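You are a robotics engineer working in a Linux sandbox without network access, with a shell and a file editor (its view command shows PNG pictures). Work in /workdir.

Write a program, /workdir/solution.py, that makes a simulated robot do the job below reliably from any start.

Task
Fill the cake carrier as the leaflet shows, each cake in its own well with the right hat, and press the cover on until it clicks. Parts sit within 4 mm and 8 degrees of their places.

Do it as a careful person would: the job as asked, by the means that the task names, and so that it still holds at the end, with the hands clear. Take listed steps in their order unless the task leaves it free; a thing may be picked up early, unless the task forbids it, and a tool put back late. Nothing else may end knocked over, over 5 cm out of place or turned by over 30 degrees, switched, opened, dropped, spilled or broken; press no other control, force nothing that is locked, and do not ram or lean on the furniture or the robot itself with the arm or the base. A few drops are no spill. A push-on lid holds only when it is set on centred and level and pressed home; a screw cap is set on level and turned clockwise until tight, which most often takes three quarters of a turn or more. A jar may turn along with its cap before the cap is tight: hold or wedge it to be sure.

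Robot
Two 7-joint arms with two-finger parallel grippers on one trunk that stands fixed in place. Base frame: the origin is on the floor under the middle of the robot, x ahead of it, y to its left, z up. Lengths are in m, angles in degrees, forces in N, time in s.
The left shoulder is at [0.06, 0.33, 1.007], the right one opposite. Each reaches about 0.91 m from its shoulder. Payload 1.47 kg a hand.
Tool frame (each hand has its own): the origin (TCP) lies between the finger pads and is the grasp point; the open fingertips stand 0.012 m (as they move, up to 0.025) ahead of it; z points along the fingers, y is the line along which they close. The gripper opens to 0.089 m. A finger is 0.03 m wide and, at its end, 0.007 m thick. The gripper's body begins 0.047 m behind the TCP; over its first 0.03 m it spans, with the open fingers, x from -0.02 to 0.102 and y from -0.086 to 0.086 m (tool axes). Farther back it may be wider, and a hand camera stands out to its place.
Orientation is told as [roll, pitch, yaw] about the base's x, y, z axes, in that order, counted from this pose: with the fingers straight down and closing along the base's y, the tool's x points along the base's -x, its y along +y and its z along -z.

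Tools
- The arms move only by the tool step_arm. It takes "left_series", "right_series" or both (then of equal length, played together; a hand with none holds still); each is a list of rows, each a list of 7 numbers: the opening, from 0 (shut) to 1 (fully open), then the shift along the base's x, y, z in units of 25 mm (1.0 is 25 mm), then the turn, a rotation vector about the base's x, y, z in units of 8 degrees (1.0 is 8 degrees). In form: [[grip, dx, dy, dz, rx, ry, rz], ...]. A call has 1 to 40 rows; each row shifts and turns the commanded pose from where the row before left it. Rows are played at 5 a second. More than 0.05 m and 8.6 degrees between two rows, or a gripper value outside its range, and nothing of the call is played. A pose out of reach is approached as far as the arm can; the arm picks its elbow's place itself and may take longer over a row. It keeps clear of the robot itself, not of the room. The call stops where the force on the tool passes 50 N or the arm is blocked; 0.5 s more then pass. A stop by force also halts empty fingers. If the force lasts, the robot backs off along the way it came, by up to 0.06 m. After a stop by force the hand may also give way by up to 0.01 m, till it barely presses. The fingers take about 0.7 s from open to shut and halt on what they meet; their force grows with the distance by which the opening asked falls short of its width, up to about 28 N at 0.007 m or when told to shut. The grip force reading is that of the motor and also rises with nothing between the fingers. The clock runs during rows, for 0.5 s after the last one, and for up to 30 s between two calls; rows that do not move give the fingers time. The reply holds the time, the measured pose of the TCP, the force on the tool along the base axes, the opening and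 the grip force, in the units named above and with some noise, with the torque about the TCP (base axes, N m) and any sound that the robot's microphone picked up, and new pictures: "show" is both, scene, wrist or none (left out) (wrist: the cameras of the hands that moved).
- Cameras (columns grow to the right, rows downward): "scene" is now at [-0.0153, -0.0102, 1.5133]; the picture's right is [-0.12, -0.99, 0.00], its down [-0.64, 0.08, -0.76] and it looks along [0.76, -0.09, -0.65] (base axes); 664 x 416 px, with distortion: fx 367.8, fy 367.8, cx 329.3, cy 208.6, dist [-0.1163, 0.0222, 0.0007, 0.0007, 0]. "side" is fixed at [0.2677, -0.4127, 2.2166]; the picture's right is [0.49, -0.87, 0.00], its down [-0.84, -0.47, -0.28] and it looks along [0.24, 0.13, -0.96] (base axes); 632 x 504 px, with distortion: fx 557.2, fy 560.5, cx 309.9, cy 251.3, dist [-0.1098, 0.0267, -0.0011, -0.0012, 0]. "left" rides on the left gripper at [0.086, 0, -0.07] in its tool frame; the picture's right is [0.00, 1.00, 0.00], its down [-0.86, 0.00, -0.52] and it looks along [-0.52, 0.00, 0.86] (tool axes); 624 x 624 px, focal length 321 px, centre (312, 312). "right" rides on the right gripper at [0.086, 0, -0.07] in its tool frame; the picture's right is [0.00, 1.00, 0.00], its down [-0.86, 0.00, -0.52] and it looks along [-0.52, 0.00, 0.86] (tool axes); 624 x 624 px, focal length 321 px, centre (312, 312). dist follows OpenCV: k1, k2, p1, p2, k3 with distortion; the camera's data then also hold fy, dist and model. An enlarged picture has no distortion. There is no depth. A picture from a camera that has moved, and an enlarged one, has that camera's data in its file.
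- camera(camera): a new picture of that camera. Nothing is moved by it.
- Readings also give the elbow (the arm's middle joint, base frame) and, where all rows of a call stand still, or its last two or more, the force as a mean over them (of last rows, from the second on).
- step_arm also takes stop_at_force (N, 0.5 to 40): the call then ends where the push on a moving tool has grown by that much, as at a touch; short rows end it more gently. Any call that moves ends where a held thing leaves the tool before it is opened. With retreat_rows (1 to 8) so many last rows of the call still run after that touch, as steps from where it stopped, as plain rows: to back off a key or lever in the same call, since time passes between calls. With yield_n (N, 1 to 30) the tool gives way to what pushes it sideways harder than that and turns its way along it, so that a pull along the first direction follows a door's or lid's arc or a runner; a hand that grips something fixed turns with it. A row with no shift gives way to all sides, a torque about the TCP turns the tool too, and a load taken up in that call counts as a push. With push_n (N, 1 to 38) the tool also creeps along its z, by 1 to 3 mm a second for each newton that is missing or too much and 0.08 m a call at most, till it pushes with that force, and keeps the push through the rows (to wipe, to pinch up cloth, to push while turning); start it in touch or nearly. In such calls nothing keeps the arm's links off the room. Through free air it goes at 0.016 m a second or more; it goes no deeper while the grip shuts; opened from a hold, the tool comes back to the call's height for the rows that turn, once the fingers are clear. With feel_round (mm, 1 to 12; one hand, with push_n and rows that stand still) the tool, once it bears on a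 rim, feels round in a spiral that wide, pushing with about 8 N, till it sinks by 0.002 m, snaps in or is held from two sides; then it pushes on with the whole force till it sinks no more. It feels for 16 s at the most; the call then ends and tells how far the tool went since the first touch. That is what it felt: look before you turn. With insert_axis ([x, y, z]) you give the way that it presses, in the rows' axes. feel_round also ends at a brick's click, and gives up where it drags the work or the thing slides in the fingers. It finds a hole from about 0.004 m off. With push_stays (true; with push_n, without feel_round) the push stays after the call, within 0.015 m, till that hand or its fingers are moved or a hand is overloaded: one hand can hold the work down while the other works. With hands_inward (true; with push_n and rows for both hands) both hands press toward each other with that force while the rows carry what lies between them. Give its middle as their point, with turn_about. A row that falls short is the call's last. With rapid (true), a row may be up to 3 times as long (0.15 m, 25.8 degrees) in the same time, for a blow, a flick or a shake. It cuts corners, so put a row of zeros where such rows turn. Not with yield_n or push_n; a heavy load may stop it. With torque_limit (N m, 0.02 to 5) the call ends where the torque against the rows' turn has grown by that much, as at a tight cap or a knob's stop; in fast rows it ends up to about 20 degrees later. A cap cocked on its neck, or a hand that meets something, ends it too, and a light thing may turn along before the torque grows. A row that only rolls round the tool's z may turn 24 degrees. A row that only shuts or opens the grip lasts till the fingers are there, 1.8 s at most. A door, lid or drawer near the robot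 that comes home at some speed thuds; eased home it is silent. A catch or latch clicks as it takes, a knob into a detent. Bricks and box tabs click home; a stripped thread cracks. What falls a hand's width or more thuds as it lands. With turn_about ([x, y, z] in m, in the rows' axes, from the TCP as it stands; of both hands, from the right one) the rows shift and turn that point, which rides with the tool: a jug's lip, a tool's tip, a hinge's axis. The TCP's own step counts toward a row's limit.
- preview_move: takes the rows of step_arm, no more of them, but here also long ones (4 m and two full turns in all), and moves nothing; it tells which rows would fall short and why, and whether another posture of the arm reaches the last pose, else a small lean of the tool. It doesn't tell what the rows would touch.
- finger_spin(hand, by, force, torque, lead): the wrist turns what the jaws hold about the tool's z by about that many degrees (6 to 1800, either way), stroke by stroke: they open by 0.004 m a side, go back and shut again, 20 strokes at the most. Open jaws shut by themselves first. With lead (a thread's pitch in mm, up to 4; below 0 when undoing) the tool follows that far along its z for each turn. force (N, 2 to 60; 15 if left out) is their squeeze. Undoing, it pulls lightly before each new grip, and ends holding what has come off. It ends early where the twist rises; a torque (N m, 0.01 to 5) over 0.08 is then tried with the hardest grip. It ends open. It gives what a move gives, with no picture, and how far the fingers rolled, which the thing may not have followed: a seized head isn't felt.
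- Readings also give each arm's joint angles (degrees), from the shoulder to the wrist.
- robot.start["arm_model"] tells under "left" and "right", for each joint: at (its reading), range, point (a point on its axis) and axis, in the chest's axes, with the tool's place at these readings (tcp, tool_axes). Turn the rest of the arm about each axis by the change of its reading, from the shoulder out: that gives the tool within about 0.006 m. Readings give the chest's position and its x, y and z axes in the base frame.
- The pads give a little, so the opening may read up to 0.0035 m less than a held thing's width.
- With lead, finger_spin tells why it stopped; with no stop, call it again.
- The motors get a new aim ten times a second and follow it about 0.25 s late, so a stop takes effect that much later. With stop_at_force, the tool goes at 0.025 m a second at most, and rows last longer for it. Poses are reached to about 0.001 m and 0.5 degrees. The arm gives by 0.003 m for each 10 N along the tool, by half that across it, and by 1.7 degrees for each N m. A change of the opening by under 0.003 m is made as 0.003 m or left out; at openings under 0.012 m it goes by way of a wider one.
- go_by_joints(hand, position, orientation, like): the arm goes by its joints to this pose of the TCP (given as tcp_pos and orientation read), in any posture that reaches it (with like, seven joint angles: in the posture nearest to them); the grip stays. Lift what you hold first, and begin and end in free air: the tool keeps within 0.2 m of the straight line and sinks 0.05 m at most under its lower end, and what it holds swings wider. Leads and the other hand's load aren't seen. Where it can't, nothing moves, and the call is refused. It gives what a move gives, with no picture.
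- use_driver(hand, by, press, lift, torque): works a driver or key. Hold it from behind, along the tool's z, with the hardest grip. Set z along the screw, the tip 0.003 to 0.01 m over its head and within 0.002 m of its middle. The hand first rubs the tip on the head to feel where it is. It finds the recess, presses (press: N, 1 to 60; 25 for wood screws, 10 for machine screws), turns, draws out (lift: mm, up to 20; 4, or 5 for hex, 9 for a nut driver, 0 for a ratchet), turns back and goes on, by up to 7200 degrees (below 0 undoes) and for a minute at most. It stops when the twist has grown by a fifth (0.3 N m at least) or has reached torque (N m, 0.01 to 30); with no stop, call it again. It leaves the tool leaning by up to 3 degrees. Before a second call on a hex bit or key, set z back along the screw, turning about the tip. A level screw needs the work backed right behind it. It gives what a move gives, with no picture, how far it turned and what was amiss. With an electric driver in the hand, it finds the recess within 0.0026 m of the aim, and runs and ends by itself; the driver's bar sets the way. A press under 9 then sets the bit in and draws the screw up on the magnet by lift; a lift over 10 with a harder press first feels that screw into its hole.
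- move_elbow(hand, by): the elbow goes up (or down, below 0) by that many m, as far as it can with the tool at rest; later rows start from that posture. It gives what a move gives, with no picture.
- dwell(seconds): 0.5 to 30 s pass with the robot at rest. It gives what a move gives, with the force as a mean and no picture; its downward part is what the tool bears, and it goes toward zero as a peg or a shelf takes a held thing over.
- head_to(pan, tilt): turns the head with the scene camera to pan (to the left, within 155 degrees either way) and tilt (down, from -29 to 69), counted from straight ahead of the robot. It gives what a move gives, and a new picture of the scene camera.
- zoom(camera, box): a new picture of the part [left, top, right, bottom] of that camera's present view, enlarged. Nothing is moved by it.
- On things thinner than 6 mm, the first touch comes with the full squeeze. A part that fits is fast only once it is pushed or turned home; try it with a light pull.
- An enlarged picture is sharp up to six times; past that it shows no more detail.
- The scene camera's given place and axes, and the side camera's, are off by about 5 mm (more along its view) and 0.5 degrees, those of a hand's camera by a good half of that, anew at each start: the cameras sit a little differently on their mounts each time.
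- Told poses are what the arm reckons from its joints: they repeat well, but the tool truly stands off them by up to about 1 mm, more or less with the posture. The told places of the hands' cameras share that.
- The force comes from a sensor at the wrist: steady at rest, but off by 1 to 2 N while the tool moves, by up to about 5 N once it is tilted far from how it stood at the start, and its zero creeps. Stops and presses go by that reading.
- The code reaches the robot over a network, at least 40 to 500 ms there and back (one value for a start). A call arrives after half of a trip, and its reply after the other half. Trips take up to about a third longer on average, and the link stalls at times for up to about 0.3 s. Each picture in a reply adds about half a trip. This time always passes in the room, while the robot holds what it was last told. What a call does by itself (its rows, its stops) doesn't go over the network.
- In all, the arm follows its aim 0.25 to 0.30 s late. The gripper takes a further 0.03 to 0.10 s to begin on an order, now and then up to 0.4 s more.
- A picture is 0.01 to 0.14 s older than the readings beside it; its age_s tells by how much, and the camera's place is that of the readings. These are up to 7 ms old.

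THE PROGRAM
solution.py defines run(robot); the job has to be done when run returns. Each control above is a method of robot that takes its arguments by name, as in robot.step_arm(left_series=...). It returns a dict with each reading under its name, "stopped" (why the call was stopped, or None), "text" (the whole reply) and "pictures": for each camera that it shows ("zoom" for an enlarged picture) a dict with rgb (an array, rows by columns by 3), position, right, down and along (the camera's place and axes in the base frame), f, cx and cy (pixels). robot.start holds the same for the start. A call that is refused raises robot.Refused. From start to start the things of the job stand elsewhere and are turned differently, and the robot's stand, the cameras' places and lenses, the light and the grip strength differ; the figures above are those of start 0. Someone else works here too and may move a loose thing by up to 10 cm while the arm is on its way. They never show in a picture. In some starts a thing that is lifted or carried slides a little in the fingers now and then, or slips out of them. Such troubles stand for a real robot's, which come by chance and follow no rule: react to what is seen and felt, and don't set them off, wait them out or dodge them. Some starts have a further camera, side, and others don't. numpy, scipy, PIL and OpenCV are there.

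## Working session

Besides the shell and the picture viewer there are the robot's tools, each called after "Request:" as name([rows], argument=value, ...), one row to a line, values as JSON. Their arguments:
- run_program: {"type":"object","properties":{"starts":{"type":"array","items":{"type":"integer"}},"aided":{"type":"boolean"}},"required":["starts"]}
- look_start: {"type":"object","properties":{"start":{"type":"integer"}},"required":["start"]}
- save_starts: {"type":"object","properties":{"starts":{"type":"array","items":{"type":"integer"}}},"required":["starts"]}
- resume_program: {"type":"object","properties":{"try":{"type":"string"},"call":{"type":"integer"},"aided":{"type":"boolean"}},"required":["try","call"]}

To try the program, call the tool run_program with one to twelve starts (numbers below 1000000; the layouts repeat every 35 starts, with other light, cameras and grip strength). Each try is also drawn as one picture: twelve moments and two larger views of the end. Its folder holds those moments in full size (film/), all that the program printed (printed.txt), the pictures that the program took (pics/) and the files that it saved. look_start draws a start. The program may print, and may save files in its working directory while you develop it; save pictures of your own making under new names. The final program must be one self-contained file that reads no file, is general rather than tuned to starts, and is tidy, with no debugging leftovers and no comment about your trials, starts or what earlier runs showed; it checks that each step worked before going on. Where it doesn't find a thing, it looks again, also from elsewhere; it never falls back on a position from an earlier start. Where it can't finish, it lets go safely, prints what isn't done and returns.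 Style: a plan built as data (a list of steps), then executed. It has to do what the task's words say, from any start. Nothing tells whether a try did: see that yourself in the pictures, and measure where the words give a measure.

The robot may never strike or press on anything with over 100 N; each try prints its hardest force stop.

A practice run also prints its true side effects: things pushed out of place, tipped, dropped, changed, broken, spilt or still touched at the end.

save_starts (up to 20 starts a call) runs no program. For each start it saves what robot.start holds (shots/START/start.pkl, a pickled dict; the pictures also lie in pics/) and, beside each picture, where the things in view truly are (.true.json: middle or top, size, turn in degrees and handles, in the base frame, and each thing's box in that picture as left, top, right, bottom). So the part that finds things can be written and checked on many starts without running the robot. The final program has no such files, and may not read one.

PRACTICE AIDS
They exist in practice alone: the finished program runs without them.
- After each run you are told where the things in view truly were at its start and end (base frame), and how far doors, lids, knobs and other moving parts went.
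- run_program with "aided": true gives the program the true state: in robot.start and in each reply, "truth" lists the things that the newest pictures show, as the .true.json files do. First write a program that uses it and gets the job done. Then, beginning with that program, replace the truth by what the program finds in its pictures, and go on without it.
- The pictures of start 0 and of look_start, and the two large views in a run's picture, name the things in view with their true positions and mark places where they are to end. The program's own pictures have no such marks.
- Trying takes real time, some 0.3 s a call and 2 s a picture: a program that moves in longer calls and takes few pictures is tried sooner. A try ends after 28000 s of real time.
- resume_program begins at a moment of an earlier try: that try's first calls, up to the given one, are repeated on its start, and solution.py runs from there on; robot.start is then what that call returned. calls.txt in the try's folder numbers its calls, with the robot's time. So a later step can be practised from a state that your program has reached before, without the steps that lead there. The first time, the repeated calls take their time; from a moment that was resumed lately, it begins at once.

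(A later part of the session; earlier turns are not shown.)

```bash
cd /workdir && ls && wc -l src/*.py && cat build.sh
```

```text
F.pkl
a.py
b.py
build.sh
dd.py
devlib.py
devtail.py
dl.py
dv.py
ed.py
exp.py
exp2.py
exp_hat.py
inject.py
kin.py
lg.sh
mont.py
pics
refine.py
runs
shots
sim.sh
solution.py
src
start0
stats.py
t4.py
t5.py
t_fall.py
t_find.py
t_plan.py
t_sim.py
t_start.py
t_state.py
t_table.py
tab.py
tables.pkl
   98 src/a_geom.py
  214 src/b_view.py
  272 src/c_things.py
  375 src/d_arm.py
  321 src/e_room.py
  616 src/f_job.py
 1896 total
#!/bin/sh
# build.sh [final]
cd /workdir
python - "$1" <<'P'
import glob,sys
s='\n\n'.join(open(f).read().strip('\n')+'\n' for f in sorted(glob.glob('src/*.py')))
if sys.argv[1]!='final': s+=open('devtail.py').read()
compile(s,'solution.py','exec'); open('solution.py','w').write(s)
P
wc -l solution.py
```

```bash
cd /workdir && cat src/a_geom.py src/b_view.py
```

```text
"""Fill a cake carrier as its leaflet shows and press the cover on.

Poses are 4 x 4 matrices in the base frame, lengths are in m and angles in degrees.
"""
import copy
import functools
import itertools
from dataclasses import dataclass, field, replace

import cv2
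import numpy as np
from scipy.spatial.transform import Rotation

# ---------------------------------------------------------------- geometry

X, Y, Z = np.eye(3)
TABLE_Z = 0.74
FINGERS_DOWN = np.diag([-1.0, 1.0, -1.0, 1.0])


def frame(axes=np.eye(3), origin=(0, 0, 0)):
    pose = np.eye(4)
    pose[:3, :3], pose[:3, 3] = axes, origin
    return pose


def shift(x=0.0, y=0.0, z=0.0):
    return frame(origin=(x, y, z))


def turn(axis, degrees):
    return frame(Rotation.from_rotvec(np.asarray(axis) * degrees, degrees=True).as_matrix())


def planar(x, y, yaw, z=TABLE_Z):
    return shift(x, y, z) @ turn(Z, yaw)


@functools.cache
def symmetries(count):
    return np.array([turn(Z, 360 * k / count) for k in range(count)])


def apply(pose, points):
    """Points (n x 3) carried by one pose or by a stack of poses."""
    return np.asarray(points, float) @ np.swapaxes(pose[..., :3, :3], -1, -2) + pose[..., None, :3, 3]


def inverse(pose):
    return np.linalg.inv(pose)


def norm(v):
    return np.linalg.norm(v, axis=-1)


def unit(v):
    return v / norm(v)[..., None]


def heading(v):
    return np.degrees(np.arctan2(v[1], v[0]))


def tilt(pose):
    return np.degrees(np.arccos(np.clip(pose[2, 2], -1, 1)))


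def angle(a, b):
    """The turn between poses, or between a stack of poses and one."""
    trace = (a[..., :3, :3] * b[:3, :3]).sum((-1, -2))
    return np.degrees(np.arccos(np.clip((trace - 1) / 2, -1, 1)))


def squared(pose):
    """The pose turned about its own z till its y is level."""
    return planar(*pose[:2, 3], heading(pose[:, 2]), pose[2, 3]) @ turn(Y, tilt(pose))


def tool(yaw, lean):
    """The hand's turn with the fingers leaning towards yaw and its camera on the side of yaw."""
    return turn(Z, yaw) @ turn(Y, -lean) @ FINGERS_DOWN @ turn(Z, 180)


def grid(xs, ys, zs):
    return np.array(list(itertools.product(*map(np.atleast_1d, (xs, ys, zs)))), float)


def ring(radius, z, count=24):
    a = np.arange(count) * 2 * np.pi / count
    return np.stack([radius * np.cos(a), radius * np.sin(a), np.full(count, z)], 1)


def outline(a, b, z, step=0.03):
    """Points round a rectangle with the half sides a and b."""
    xs, ys = (np.linspace(-h, h, int(2 * h / step) + 2) for h in (a, b))
    return np.vstack([grid(xs, (-b, b), z), grid((-a, a), ys[1:-1], z)])


# ---------------------------------------------------------------- pictures

# Ranges of log(red / green), of log(blue / green) and of brightness, and the softness of the first two.
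COLOURS = {
    "wood": ((0.05, 0.4), (-0.7, -0.24), (60, 999), 0.07),
    "block": ((0.19, 0.32), (-0.6, -0.3), (90, 999), 0.035),
    "teal": ((-9, -0.25), (-0.42, 0.1), (20, 999), 0.12),
    "pale teal": ((-9, -0.08), (-0.45, 0.1), (20, 999), 0.06),
    "white": ((-0.1, 0.07), (-0.21, 0.12), (80, 999), 0.04),
    "cream": ((-0.02, 0.135), (-0.45, -0.1), (110, 999), 0.03),
    "paper": ((0.02, 0.125), (-0.34, -0.17), (80, 999), 0.02),
    "dark": ((-9, 9), (-9, 9), (-99, 75), 0.1),
    "chocolate": ((0.1, 0.62), (-0.8, -0.1), (-99, 85), 0.06),
    "red velvet": ((0.72, 9), (-0.8, 0.25), (20, 999), 0.15),
    "lemon": ((0.0, 0.65), (-9, -0.68), (60, 999), 0.12),
    "pink": ((0.3, 0.95), (-0.08, 0.6), (45, 999), 0.1),
    "green": ((-9, -0.15), (-9, -0.42), (25, 999), 0.12),
    "blue": ((-9, -0.08), (0.15, 9), (25, 999), 0.1),
}


def within(value, limits, soft):
    return np.clip(np.minimum(value - limits[0], limits[1] - value) / (2 * soft) + 0.5, 0, 1)


def likeness(rgb, colour):
    """How well colours match a named one, from 0 to 1."""
    redness, blueness, brightness, soft = COLOURS[colour]
    r, g, b = np.moveaxis(rgb + 8, -1, 0)
    return (within(np.log(r / g), redness, soft) * within(np.log(b / g), blueness, soft)
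            * within(np.maximum(np.maximum(r, g), b) - 8, brightness, 20))


def specks(rgb):
    """Where small dark spots lie on wood, from 0 to 1."""
    around = cv2.medianBlur(np.uint8(np.clip(rgb, 0, 255)), 9).astype(np.float32)
    depth = 1 - (rgb[..., 0] + 8) / (around[..., 0] + 8)
    return cv2.dilate(np.clip(depth * 5 - 0.75, 0, 1) * likeness(around, "wood"), np.ones((5, 5)))


def wood_gains(picture):
    """The gains that give the table top its standard colour."""
    pixels = np.asarray(picture["rgb"], np.float32)[::4, ::4].reshape(-1, 3)
    pixels = pixels[pixels[:, 1] > 60]
    warmth = (pixels[:, 0] - pixels[:, 2]) / (pixels[:, 0] + pixels[:, 2])
    level = np.percentile(warmth, 88)
    for _ in range(4):
        wood = np.abs(warmth - level) < 0.05
        level = np.median(warmth[wood])
    return np.float32((170, 142, 92)) / np.median(pixels[wood], 0)


def sample(image, pixels):
    at = np.clip(pixels - 0.5, -10, 5000).astype(np.float32)
    return cv2.remap(image, at[..., 0], at[..., 1], cv2.INTER_LINEAR)


class View:
    """A colour-corrected picture with its camera and a mask of where it shows the room."""

    def __init__(self, picture, gains):
        self.rgb = np.asarray(picture["rgb"], np.float32) * gains
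        axes = np.array([picture[name] for name in ("right", "down", "along")]).T
        self.pose = frame(axes, picture["position"])
        self.tool = None
        self.focal = np.array([picture["f"], picture.get("fy", picture["f"])])
        self.centre = np.array([picture["cx"], picture["cy"]])
        self.dist = picture.get("dist")
        self.open = np.ones(self.rgb.shape[:2], np.float32)
        self.maps = {}

    @property
    def eye(self):
        return self.pose[:3, 3]

    def project(self, points):
        local = (points - self.eye) @ self.pose[:3, :3]
        xy = local[..., :2] / np.maximum(local[..., 2:], 1e-4)
        if self.dist is not None:
            r2 = np.minimum((xy ** 2).sum(-1, keepdims=True), 2.0)
            xy = xy * (1 + self.dist[0] * r2 + self.dist[1] * r2 ** 2)
        return xy * self.focal + self.centre

    def copy(self):
        twin = copy.copy(self)
        twin.open = self.open.copy()
        return twin

    def hide(self, points):
        """Mask out what a convex body covers."""
        pixels = np.clip(self.project(points), -3000, 3000).astype(np.int32)
        cv2.fillConvexPoly(self.open, cv2.convexHull(pixels), 0)

    def colour(self, name):
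        if name not in self.maps:
            self.maps[name] = specks(self.rgb) if name == "speck" else likeness(self.rgb, name)
        return self.maps[name]


def sweep(views, probes, centre, half, cell, yaws):
    """Slide and turn probes (colour, weight, points) over the table; gives score, yaw and place for each cell."""
    reach = int(max(norm(points[:, :2]).max() for _, _, points in probes) / cell) + 2
    nx, ny = (2 * int(h / cell) + 1 for h in half)
    xs = centre[0] + (np.arange(nx + 2 * reach) - reach - nx // 2) * cell
    ys = centre[1] + (np.arange(ny + 2 * reach) - reach - ny // 2) * cell
    plane = np.stack([*np.meshgrid(xs, ys, indexing="ij"), np.zeros((len(xs), len(ys)))], -1)
    probes = [(name, weight, points, np.round(points[:, 2] / cell) * cell) for name, weight, points in probes]
    layers = {}
    for z in {z for *_, heights in probes for z in heights}:
        pixels = [view.project(plane + Z * (TABLE_Z + z)) for view in views]
        seen = [sample(view.open, at) for view, at in zip(views, pixels)]
        for name in {name for name, *_, heights in probes if z in heights}:
            total = sum(sample(view.colour(name), at) * s for view, at, s in zip(views, pixels, seen))
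            layers[name, z] = total / np.maximum(sum(seen), 1)
    best, best_yaw = np.full((nx, ny), -9, np.float32), np.zeros((nx, ny))
    for yaw in yaws:
        score = np.zeros((nx, ny), np.float32)
        for name, weight, points, heights in probes:
            cells = np.rint(apply(turn(Z, yaw), points)[:, :2] / cell).astype(int) + reach
            part = np.zeros_like(score)
            for (i, j), z in zip(cells, heights):
                part += layers[name, z][i:i + nx, j:j + ny]
            score += part * (weight / len(points))
        best_yaw[score > best] = yaw
        best = np.maximum(best, score)
    return best, best_yaw, plane[reach:-reach, reach:-reach, :2]


@dataclass
class Edge:
    """The border of a colour: the outline of convex points, or (with a side) a loop through them.

    With normals, only the stretches whose surface faces the camera count.
    """
    colour: str
    points: np.ndarray
    normals: np.ndarray = None
    side: int = 0

    def trace(self, view, pose):
        """Points along the border as the view shows it, and the picture's directions out of the colour."""
        placed = apply(pose, self.points)
        pixels = view.project(placed)
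        a = np.arange(len(pixels)) if self.side else cv2.convexHull(np.float32(pixels), returnPoints=False)[:, 0]
        b = np.roll(a, -1)
        lengths = norm(pixels[b] - pixels[a]) + 1e-9
        if self.normals is not None:
            facing = (unit(view.eye - placed) * (self.normals @ pose[:3, :3].T)).sum(1)
            lengths *= facing[a] + facing[b] > (0.2 if self.side else -0.3)
        ends = np.cumsum(lengths)
        count = int(min(ends[-1] / 3, 100))
        along = (np.arange(count) + 0.5) * ends[-1] / max(count, 1)
        k = np.searchsorted(ends, along)
        rest = ((ends[k] - along) / lengths[k])[:, None]
        way = (pixels[b] - pixels[a])[k] / lengths[k, None]
        points = rest * self.points[a[k]] + (1 - rest) * self.points[b[k]]
        return points, way[:, ::-1] * (1, -1) * (self.side or 1)

    def match(self, view, pose, reach):
        """For each visible point: the point, its direction, where its border is (NaN if nowhere), metres a pixel."""
        points, out = self.trace(view, pose)
        pixels = view.project(apply(pose, points))
        if len(points):
            shown = sample(view.open, pixels[:, None] + out[:, None] * np.c_[[-2, 2]]).min(1) > 0.99
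            points, out, pixels = points[shown], out[shown], pixels[shown]
        if not len(points):
            return None
        scale = norm(apply(pose, points) - view.eye) / view.focal[0]
        span = int(max(reach / scale.mean(), 2)) + 3
        offsets = np.arange(-span, span + 1.0)
        across = pixels[:, None] + out[:, None] * offsets[:, None]
        rgb, inside = sample(view.rgb, across), sample(view.colour(self.colour), across)
        falls = np.maximum(inside[:, :-4], inside[:, 1:-3]) - np.minimum(inside[:, 3:-1], inside[:, 4:])
        contrast = norm(rgb[:, 2:] - rgb[:, :-2])
        strength = np.sqrt(contrast[:, 1:-1]) * np.maximum(falls, 0) * (1 - 0.4 * np.abs(offsets[2:-2]) / span)
        rows, best = np.arange(len(points)), strength.argmax(1)
        before, peak, after = (contrast[rows, best + i] for i in range(3))
        fine = np.clip((after - before) / np.maximum(2 * (2 * peak - before - after), 1e-3), -0.7, 0.7)
        found = np.where((falls[rows, best] > 0.25) & (peak > 8), offsets[best + 2] + fine, np.nan)
        return points, out, (pixels * out).sum(1) + found, scale


def fit(views, edges, pose, slack, reaches=(0.006, 0.004, 0.002, 0.001), axes=np.eye(3)):
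    """Move a pose until its edges lie on those in the pictures; gives the pose and the share of edges found.

    slack says how far it may go: along three axes (m) and about them (degrees).
    """
    def moved(step):
        step = step * slack
        spin = Rotation.from_rotvec(axes @ step[3:], degrees=True).as_matrix()
        return frame(spin @ pose[:3, :3], pose[:3, 3] + axes @ step[:3])

    def misses(step):
        at = moved(step)
        return np.concatenate([((view.project(apply(at, points)) * out).sum(1) - border) * scale
                               for view, points, out, border, scale in matches])

    step, share = np.zeros(6), 0.0
    for reach in reaches:
        found = [(view, edge.match(view, moved(step), reach)) for view in views for edge in edges]
        matches = [(view, *match) for view, match in found if match]
        if not matches:
            return pose, 0.0
        noise = np.concatenate([match[-1] for match in matches]) + 0.0003
        for tolerance in np.geomspace(reach, reach / 3, 4):
            miss = misses(step)
            good = np.isfinite(miss)
            slopes = np.stack([(misses(step + 0.01 * one) - miss) / 0.01 for one in np.eye(6)], 1)[good]
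            weights = (1 / (1 + (miss / np.maximum(tolerance, noise / 2)) ** 2) ** 2 / noise ** 2)[good]
            normal = slopes.T * weights
            step -= np.linalg.solve(normal @ slopes + np.eye(6), normal @ miss[good] + step)
        share = np.sum(np.abs(np.nan_to_num(misses(step), nan=1.0)) < 1.2 * noise) / max(len(noise), 50)
    return moved(step), share
```

```bash
cd /workdir && cat src/c_things.py
```

```text
# ---------------------------------------------------------------- the things: shapes and looks

FLAVOURS = ("chocolate", "red velvet", "lemon")
HAT_COLOURS = ("pink", "green", "blue")
FLOOR = 0.004
WELLS = grid((-0.076, 0, 0.076), (-0.04, 0.04), 0)
CAKE_TOP = 0.046
BLOCK_TOP = 0.024
BLOCK_HOLES = grid(np.linspace(-0.12, 0.12, 6), 0, BLOCK_TOP)
HAT_LYING = shift(0, 0, 0.0142) @ turn(Y, 103.3)
HAT_BAND = np.vstack([ring(0.0125, z, 48) for z in (0, 0.009)])
LEAFLET_SHEET = shift(0, 0, 0.0057) @ turn(Y, 30) @ frame(np.array([-Y, Z, -X]).T)
LEAFLET_PLAN = LEAFLET_SHEET @ shift(0.1265, 0.064, 0)
PLAN_SCALE = 0.55
LEVEL_SLACK = (0.004, 0.004, 0.0001, 0.02, 0.02, 2)
# The printed colours, as logarithms of their red, green and blue against the paper's.
INKS = {"chocolate": (-1.01, -1.1, -1.14), "red velvet": (-0.54, -1.03, -1.06), "lemon": (-0.11, -0.36, -0.87),
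        "pink": (-0.48, -0.87, -0.67), "green": (-1.04, -0.67, -0.97), "blue": (-1.05, -0.81, -0.51)}


def corners(a, b, zs):
    return grid((-a, a), (-b, b), zs)


def radial(lift=0.0):
    return unit(ring(1, lift))


def cone_radius(z):
    return 0.0123 - (z - 0.009) * 0.341


def ball(centre, radius):
    return np.vstack([ring(radius * np.cos(a), radius * np.sin(a), 16) for a in np.linspace(-1.4, 1.4, 9)]) + centre


def box(a, b, bottom, top, x=0.0, y=0.0):
    return shift(x, y, (bottom + top) / 2), (a, b, (top - bottom) / 2), 0.0


def bead(z, radius):
    return shift(0, 0, z), (0, 0, 0), radius


@dataclass
class Shape:
    """What a kind of thing looks like, how it may rest on the table and what room it takes."""
    edges: list
    rests: list
    turns: int
    boxes: list
    slack: tuple = LEVEL_SLACK
    squash: float = 0.0
    foot: np.ndarray = None
    tipped_edges: list = None


def base_shape(colour):
    rim = np.vstack([outline(0.1165, 0.081, 0.02), outline(0.122, 0.086, 0.004)])
    probes = [("teal", 1, rim), ("teal", -1, outline(0.136, 0.1, 0.004)), ("wood", -1, outline(0.09, 0.055, 0.004))]
    hull = np.vstack([corners(0.1254, 0.0894, (0, 0.005)), corners(0.118, 0.0823, 0.022)])
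    walls = [box(0.003, 0.084, 0, 0.022, x=x) for x in (-0.117, 0.117)]
    walls += [box(0.12, 0.003, 0, 0.022, y=y) for y in (-0.081, 0.081)]
    return Shape([Edge("teal", hull)], [(np.eye(4), probes)], 2, walls + [box(0.126, 0.09, 0, FLOOR)])


def insert_shape(colour):
    plate = np.vstack([grid((-0.106, -0.038, 0.038, 0.106), np.linspace(-0.07, 0.07, 7), 0.016),
                       grid((-0.076, 0, 0.076), (-0.072, 0.072), 0.016)])
    holes = np.vstack([ring(0.014, 0.016, 6) + well for well in WELLS])
    probes = [("white", 1, plate), ("white", -0.7, holes), ("white", -0.3, outline(0.124, 0.088, 0.016))]
    edges = [Edge("white", ring(0.0244, z) + well, radial() * way, 1)
             for well in WELLS for z, way in ((0.017, 1), (0.014, -1))]
    return Shape(edges + [Edge("white", corners(0.1142, 0.0782, (0.014, 0.017)))], [(np.eye(4), probes)], 2,
                 [box(0.114, 0.078, 0, 0.017), box(0.03, 0.007, 0.017, 0.042)])


def cover_shape(colour):
    bars = [(0.1211, 0.1234), (-0.0873, 0.0873)], [(-0.1234, 0.1234), (0.0847, 0.0873)]
    edges = [Edge("pale teal", grid(*bar, (0, 0.006)) * (way, way, 1)) for bar in bars for way in (1, -1)]
    probes = [("pale teal", 0.7, outline(0.122, 0.086, 0.003)), ("teal", -0.7, outline(0.108, 0.072, 0.003)),
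              ("teal", 0.6, grid(np.linspace(-0.045, 0.045, 7), 0, 0.136)),
              ("teal", -0.4, outline(0.065, 0.025, 0.136))]
    return Shape(edges + [Edge("teal", corners(0.0494, 0.0077, (0.1305, 0.141)))] * 2, [(np.eye(4), probes)], 2,
                 [box(0.123, 0.087, 0, 0.112), box(0.05, 0.008, 0.112, 0.142)])


def cake_shape(colour):
    profile = [(0.021, 0), (0.0253, 0.026), (0.0259, 0.03), (0.0244, 0.034), (0.019, 0.037)]
    body = np.vstack([ring(r, z, 32) for r, z in profile])
    hole = Edge("cream", ring(0.0023, 0.0431), np.tile(0.16 * Z, (24, 1)), 1)
    edges = [Edge(colour, body, np.outer(body[:, 2] == 0, -Z)), hole, hole]
    upright = [(colour, 1, ring(0.0228, 0.033, 16)), (colour, -0.5, ring(0.012, 0.042, 8)),
               ("cream", 0.4, ring(0.015, 0.042, 8)), (colour, -0.4, ring(0.038, 0.033, 16))]
    toppled = [(colour, 0.9, grid(0, (-0.017, 0, 0.017), (0.005, 0.016, 0.027))),
               ("cream", 0.3, grid(0, (-0.008, 0, 0.008), 0.043)),
               (colour, -0.6, np.vstack([grid(0, (-0.036, 0.036), (0, 0.03)), grid(0, 0, (-0.015, 0.046))]))]
    rests = [(shift(0, 0, FLOOR), upright), (shift(0, 0, 0.015) @ turn(Y, 33), upright),
             (shift(0, 0, 0.021) @ turn(Y, 81), toppled)]
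    bun = shift(0, 0, 0.025), (0.0045, 0.0045, 0), 0.021
    return Shape(edges, rests, 0, [bun], (0.004, 0.004, 0.002, 6, 6, 6), 0.115, body, [Edge(colour, body), hole, hole])


def hat_shape(colour):
    flank = radial(0.341)
    stripes = ((0.009, 1), (0.016, -1), (0.0182, 1), (0.026, -1), (0.0282, 1))
    cone = np.vstack([ring(cone_radius(z), z) for z in (0.009, 0.039)])
    edges = [Edge(colour, ring(cone_radius(z) + 0.00013, z), flank, -side) for z, side in stripes]
    edges += [Edge(colour, cone, np.vstack([flank, flank])), Edge("white", ball(Z * 0.0439, 0.0041))]
    body = np.vstack([grid(0, (-0.007, 0, 0.007), 0.014), grid(0, (-0.003, 0.003), 0.023), grid(0, 0, 0.033)])
    beside = np.vstack([grid(0, (-0.018, 0.018), (0.01, 0.02)), grid(0, (-0.012, 0.012), 0.035), grid(0, 0, -0.006)])
    lying = [(colour, 1.2, body), ("white", 0.3, grid(0, 0, 0.043)), (colour, -0.8, beside)]
    upright = [(colour, 1.2, ring(0.0095, 0.014, 8)), ("white", 0.3, grid(0, 0, 0.043)),
               (colour, -0.8, ring(0.024, 0.02, 8))]
    rests = [(HAT_LYING, lying), (shift(0, 0, 0.011) @ turn(Y, 62), lying), (shift(0, 0, 0.03), upright),
             (shift(0, 0, FLOOR + CAKE_TOP), upright)]
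    beads = [bead(0.005, 0.0131), bead(0.021, 0.0085), bead(0.033, 0.005), bead(0.044, 0.0042), bead(-0.013, 0.003)]
    return Shape(edges, rests, 0, beads, (0.004, 0.004, 0.003, 15, 15, 15), foot=HAT_BAND)


def block_shape(colour):
    probes = [("block", 0.5, grid(np.linspace(-0.134, 0.134, 12), (-0.018, 0, 0.018), BLOCK_TOP)),
              ("block", -0.3, outline(0.152, 0.038, BLOCK_TOP, 0.02)), ("speck", 1, BLOCK_HOLES)]
    edges = [Edge("block", corners(0.14, 0.025, (0, BLOCK_TOP)))]
    edges += [Edge("wood", ring(0.0022, 0, 12) + hole, None, 1) for hole in BLOCK_HOLES]
    return Shape(edges, [(np.eye(4), probes)], 1, [box(0.14, 0.025, 0, BLOCK_TOP)])


def sheet_shape(colour):
    probes = [("paper", 1, outline(0.122, 0.06, 0.004, 0.015)), ("paper", -1, outline(0.142, 0.08, 0.004, 0.015))]
    return Shape([Edge("paper", corners(0.129, 0.0665, 0.004))], [(np.eye(4), probes)], 2,
                 [box(0.135, 0.073, 0, 0.004)])


def leaflet_shape(colour):
    paper = apply(LEAFLET_SHEET, grid(np.linspace(-0.2, 0.2, 11), (0.005, 0.138), 0))
    around = np.vstack([grid(np.linspace(-0.2, 0.2, 11), -0.015, 0), grid((-0.225, 0.225), (0.02, 0.06, 0.1), 0)])
    probes = [("white", 0.6, paper), ("white", -0.6, apply(LEAFLET_SHEET, around)),
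              ("teal", 0.6, apply(LEAFLET_PLAN, outline(0.066, 0.046, 0))),
              ("teal", -0.6, apply(LEAFLET_PLAN, outline(0.05, 0.03, 0)))]
    edges = [Edge("white", apply(LEAFLET_SHEET, grid((-0.21, 0.21), (0, 0.297), 0))),
             Edge("teal", apply(LEAFLET_PLAN, corners(0.0695, 0.0495, 0)))]
    sheet = LEAFLET_SHEET @ shift(0, 0.1485, -0.004), (0.21, 0.15, 0.006), 0.0
    return Shape(edges, [(np.eye(4), probes)], 1, [sheet, box(0.08, 0.21, 0, 0.03, x=0.075)],
                 (0.006, 0.006, 0.002, 0.3, 1, 3))


SHAPES = {"base": base_shape, "insert": insert_shape, "cover": cover_shape, "cake": cake_shape, "hat": hat_shape,
          "block": block_shape, "sheet": sheet_shape, "leaflet": leaflet_shape}


class Thing:
    def __init__(self, kind, colour="", pose=None):
        self.kind, self.colour, self.pose = kind, colour, pose
        self.shape, self.share, self.wedged = SHAPES[kind](colour), 0.0, False

    def __str__(self):
        return f"{self.colour} {self.kind}".strip()

    @property
    def middle(self):
        return apply(self.pose, [Z * self.shape.boxes[0][0][2, 3]])[0]

    @property
    def radius(self):
        return norm(self.hull() - self.middle).max()

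    def at(self, pose):
        return Thing(self.kind, self.colour, pose)

    def is_a(self, other):
        return (self.kind, self.colour) == (other.kind, other.colour)

    def boxes(self):
        return [(self.pose @ pose, half, pad) for pose, half, pad in self.shape.boxes]

    def balls(self):
        """Balls (x, y, z, radius) in the thing's own frame that mark out its room."""
        parts = []
        for pose, half, pad in self.shape.boxes:
            points = apply(pose, grid(*(np.linspace(-h, h, int(np.ceil(2 * h / 0.03)) + 1) for h in half)))
            parts.append(np.c_[points, np.full(len(points), pad)])
        return np.vstack(parts)

    def hull(self):
        balls = self.balls()
        return apply(self.pose, (balls[:, None, :3] + (balls[:, None, 3:] + 0.001) * ball(0, 1)[::3]).reshape(-1, 3))

    def measure(self, views, slack=None):
        """Move the thing to where it fits the pictures best; gives the share of its edges that they show.

        A small thing that seems sunk into the table, or a hat just above it, is put on it along the line of sight.
        """
        shape = self.shape
        for reach in (0.008, 0.003):
            edges = shape.tipped_edges if shape.tipped_edges and tilt(self.pose) > 20 else shape.edges
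            self.pose, self.share = fit(views, edges, self.pose, slack or shape.slack, np.geomspace(reach, 0.001, 4))
        if not shape.turns:
            self.pose = squared(self.pose)
            above = apply(self.pose, shape.foot)[:, 2].min() - TABLE_Z
            sight = self.pose[:3, 3] - views[-1].eye
            if above < (0.003 if self.kind == "hat" else 0):
                self.pose = shift(*(-sight * above / sight[2])) @ self.pose
                self.share *= above > -0.012
        return self.share

    def odd_rests(self):
        """Ways in which the thing may lie on other things after a fall."""
        raised = [(shift(z=z) @ rest, probes) for rest, probes in self.shape.rests for z in (0, 0.018, 0.034, 0.05)]
        if not self.shape.turns:
            return [(rest @ turn(Y, tip), probes) for rest, probes in raised for tip in (0, -20, 30)]
        tips = [turn(axis, degrees) for axis in ring(1, 0, 8) for degrees in (7, 14, 21, 28)]
        return raised + [(shift(z=-apply(tip, self.balls()[:, :3])[:, 2].min()) @ tip, raised[0][1]) for tip in tips]

    def candidates(self, views, centre, half, count, rests=None):
        """The likeliest poses in a rectangle of the table, as (score, pose), best first."""
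        small = self.shape.turns == 0
        cell, apart = (0.003, 0.025) if small else (0.004, 0.08)
        found = []
        for rest, probes in rests or self.shape.rests:
            yaws = np.arange(0, 360 / max(self.shape.turns, 1), 15 if small else 3)
            yaws = [0] if small and tilt(rest) < 1 else yaws
            probes = [(colour, weight, apply(rest, points)) for colour, weight, points in probes]
            score, yaw, place = sweep(views, probes, centre, half, cell, yaws)
            for _ in range(count):
                best = np.unravel_index(score.argmax(), score.shape)
                found.append((score[best], planar(*place[best], yaw[best]) @ rest))
                score[norm(place - place[best]) < apart] = -9
        return sorted((one for one in found if one[0] > 0.4), key=lambda one: -one[0])


def find_table(view):
    """The table's frame: its origin in the middle of the near edge, its x away from the robot."""
    def rim(inset):
        return np.vstack([grid(inset, np.linspace(-0.58, 0.58, 30), 0),
                          grid(np.linspace(0.02, 0.45, 15), (inset - 0.6, 0.6 - inset), 0)])

    probes = [("wood", side, np.vstack([rim(side * 0.005), rim(side * 0.02)])) for side in (1, -1)]
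    score, yaw, place = sweep([view], probes, (0.4, -0.05), (0.25, 0.3), 0.004, np.arange(-15, 15.1, 0.5))
    best = np.unravel_index(score.argmax(), score.shape)
    return planar(*place[best], yaw[best]), score[best]


def find(views, part, centre, half, count):
    """Up to count things like a part in a rectangle of the table, the surest first."""
    trials = []
    for score, pose in part.candidates(views, centre, half, count + 1):
        thing = part.at(pose)
        trials.append((thing.measure(views) + score / 3, thing))
    found = []
    for _, thing in sorted(trials, key=lambda trial: -trial[0]):
        if all(norm(thing.middle - other.middle) > 0.02 for other in found):
            found.append(thing)
    return found[:count]


def read_leaflet(view, leaflet):
    """The flavour and the hat that the leaflet's view from above shows in each well, or None if it is unclear."""
    pose, share = fit([view], leaflet.shape.edges[1:], leaflet.pose, leaflet.shape.slack)

    def colours(points):
        return sample(view.rgb, view.project(apply(pose @ LEAFLET_PLAN, points * PLAN_SCALE))[None])[0] + 1

    def ink(well, radii, names):
        seen = np.log(colours(np.vstack([ring(r, 0) for r in radii]) + well).mean(0) / paper)
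        name = min(names, key=lambda name: norm(seen - INKS[name]))
        return name if norm(seen - INKS[name]) < 0.3 else None

    paper = np.median(colours(grid((-0.038, 0.038), (-0.06, -0.04, 0.04, 0.06), 0)), 0)
    recipe = [(ink(well, (0.0215, 0.023), FLAVOURS), ink(well, (0.006, 0.008, 0.01), HAT_COLOURS)) for well in WELLS]
    return recipe if share > 0.7 and all(map(all, recipe)) else None
```

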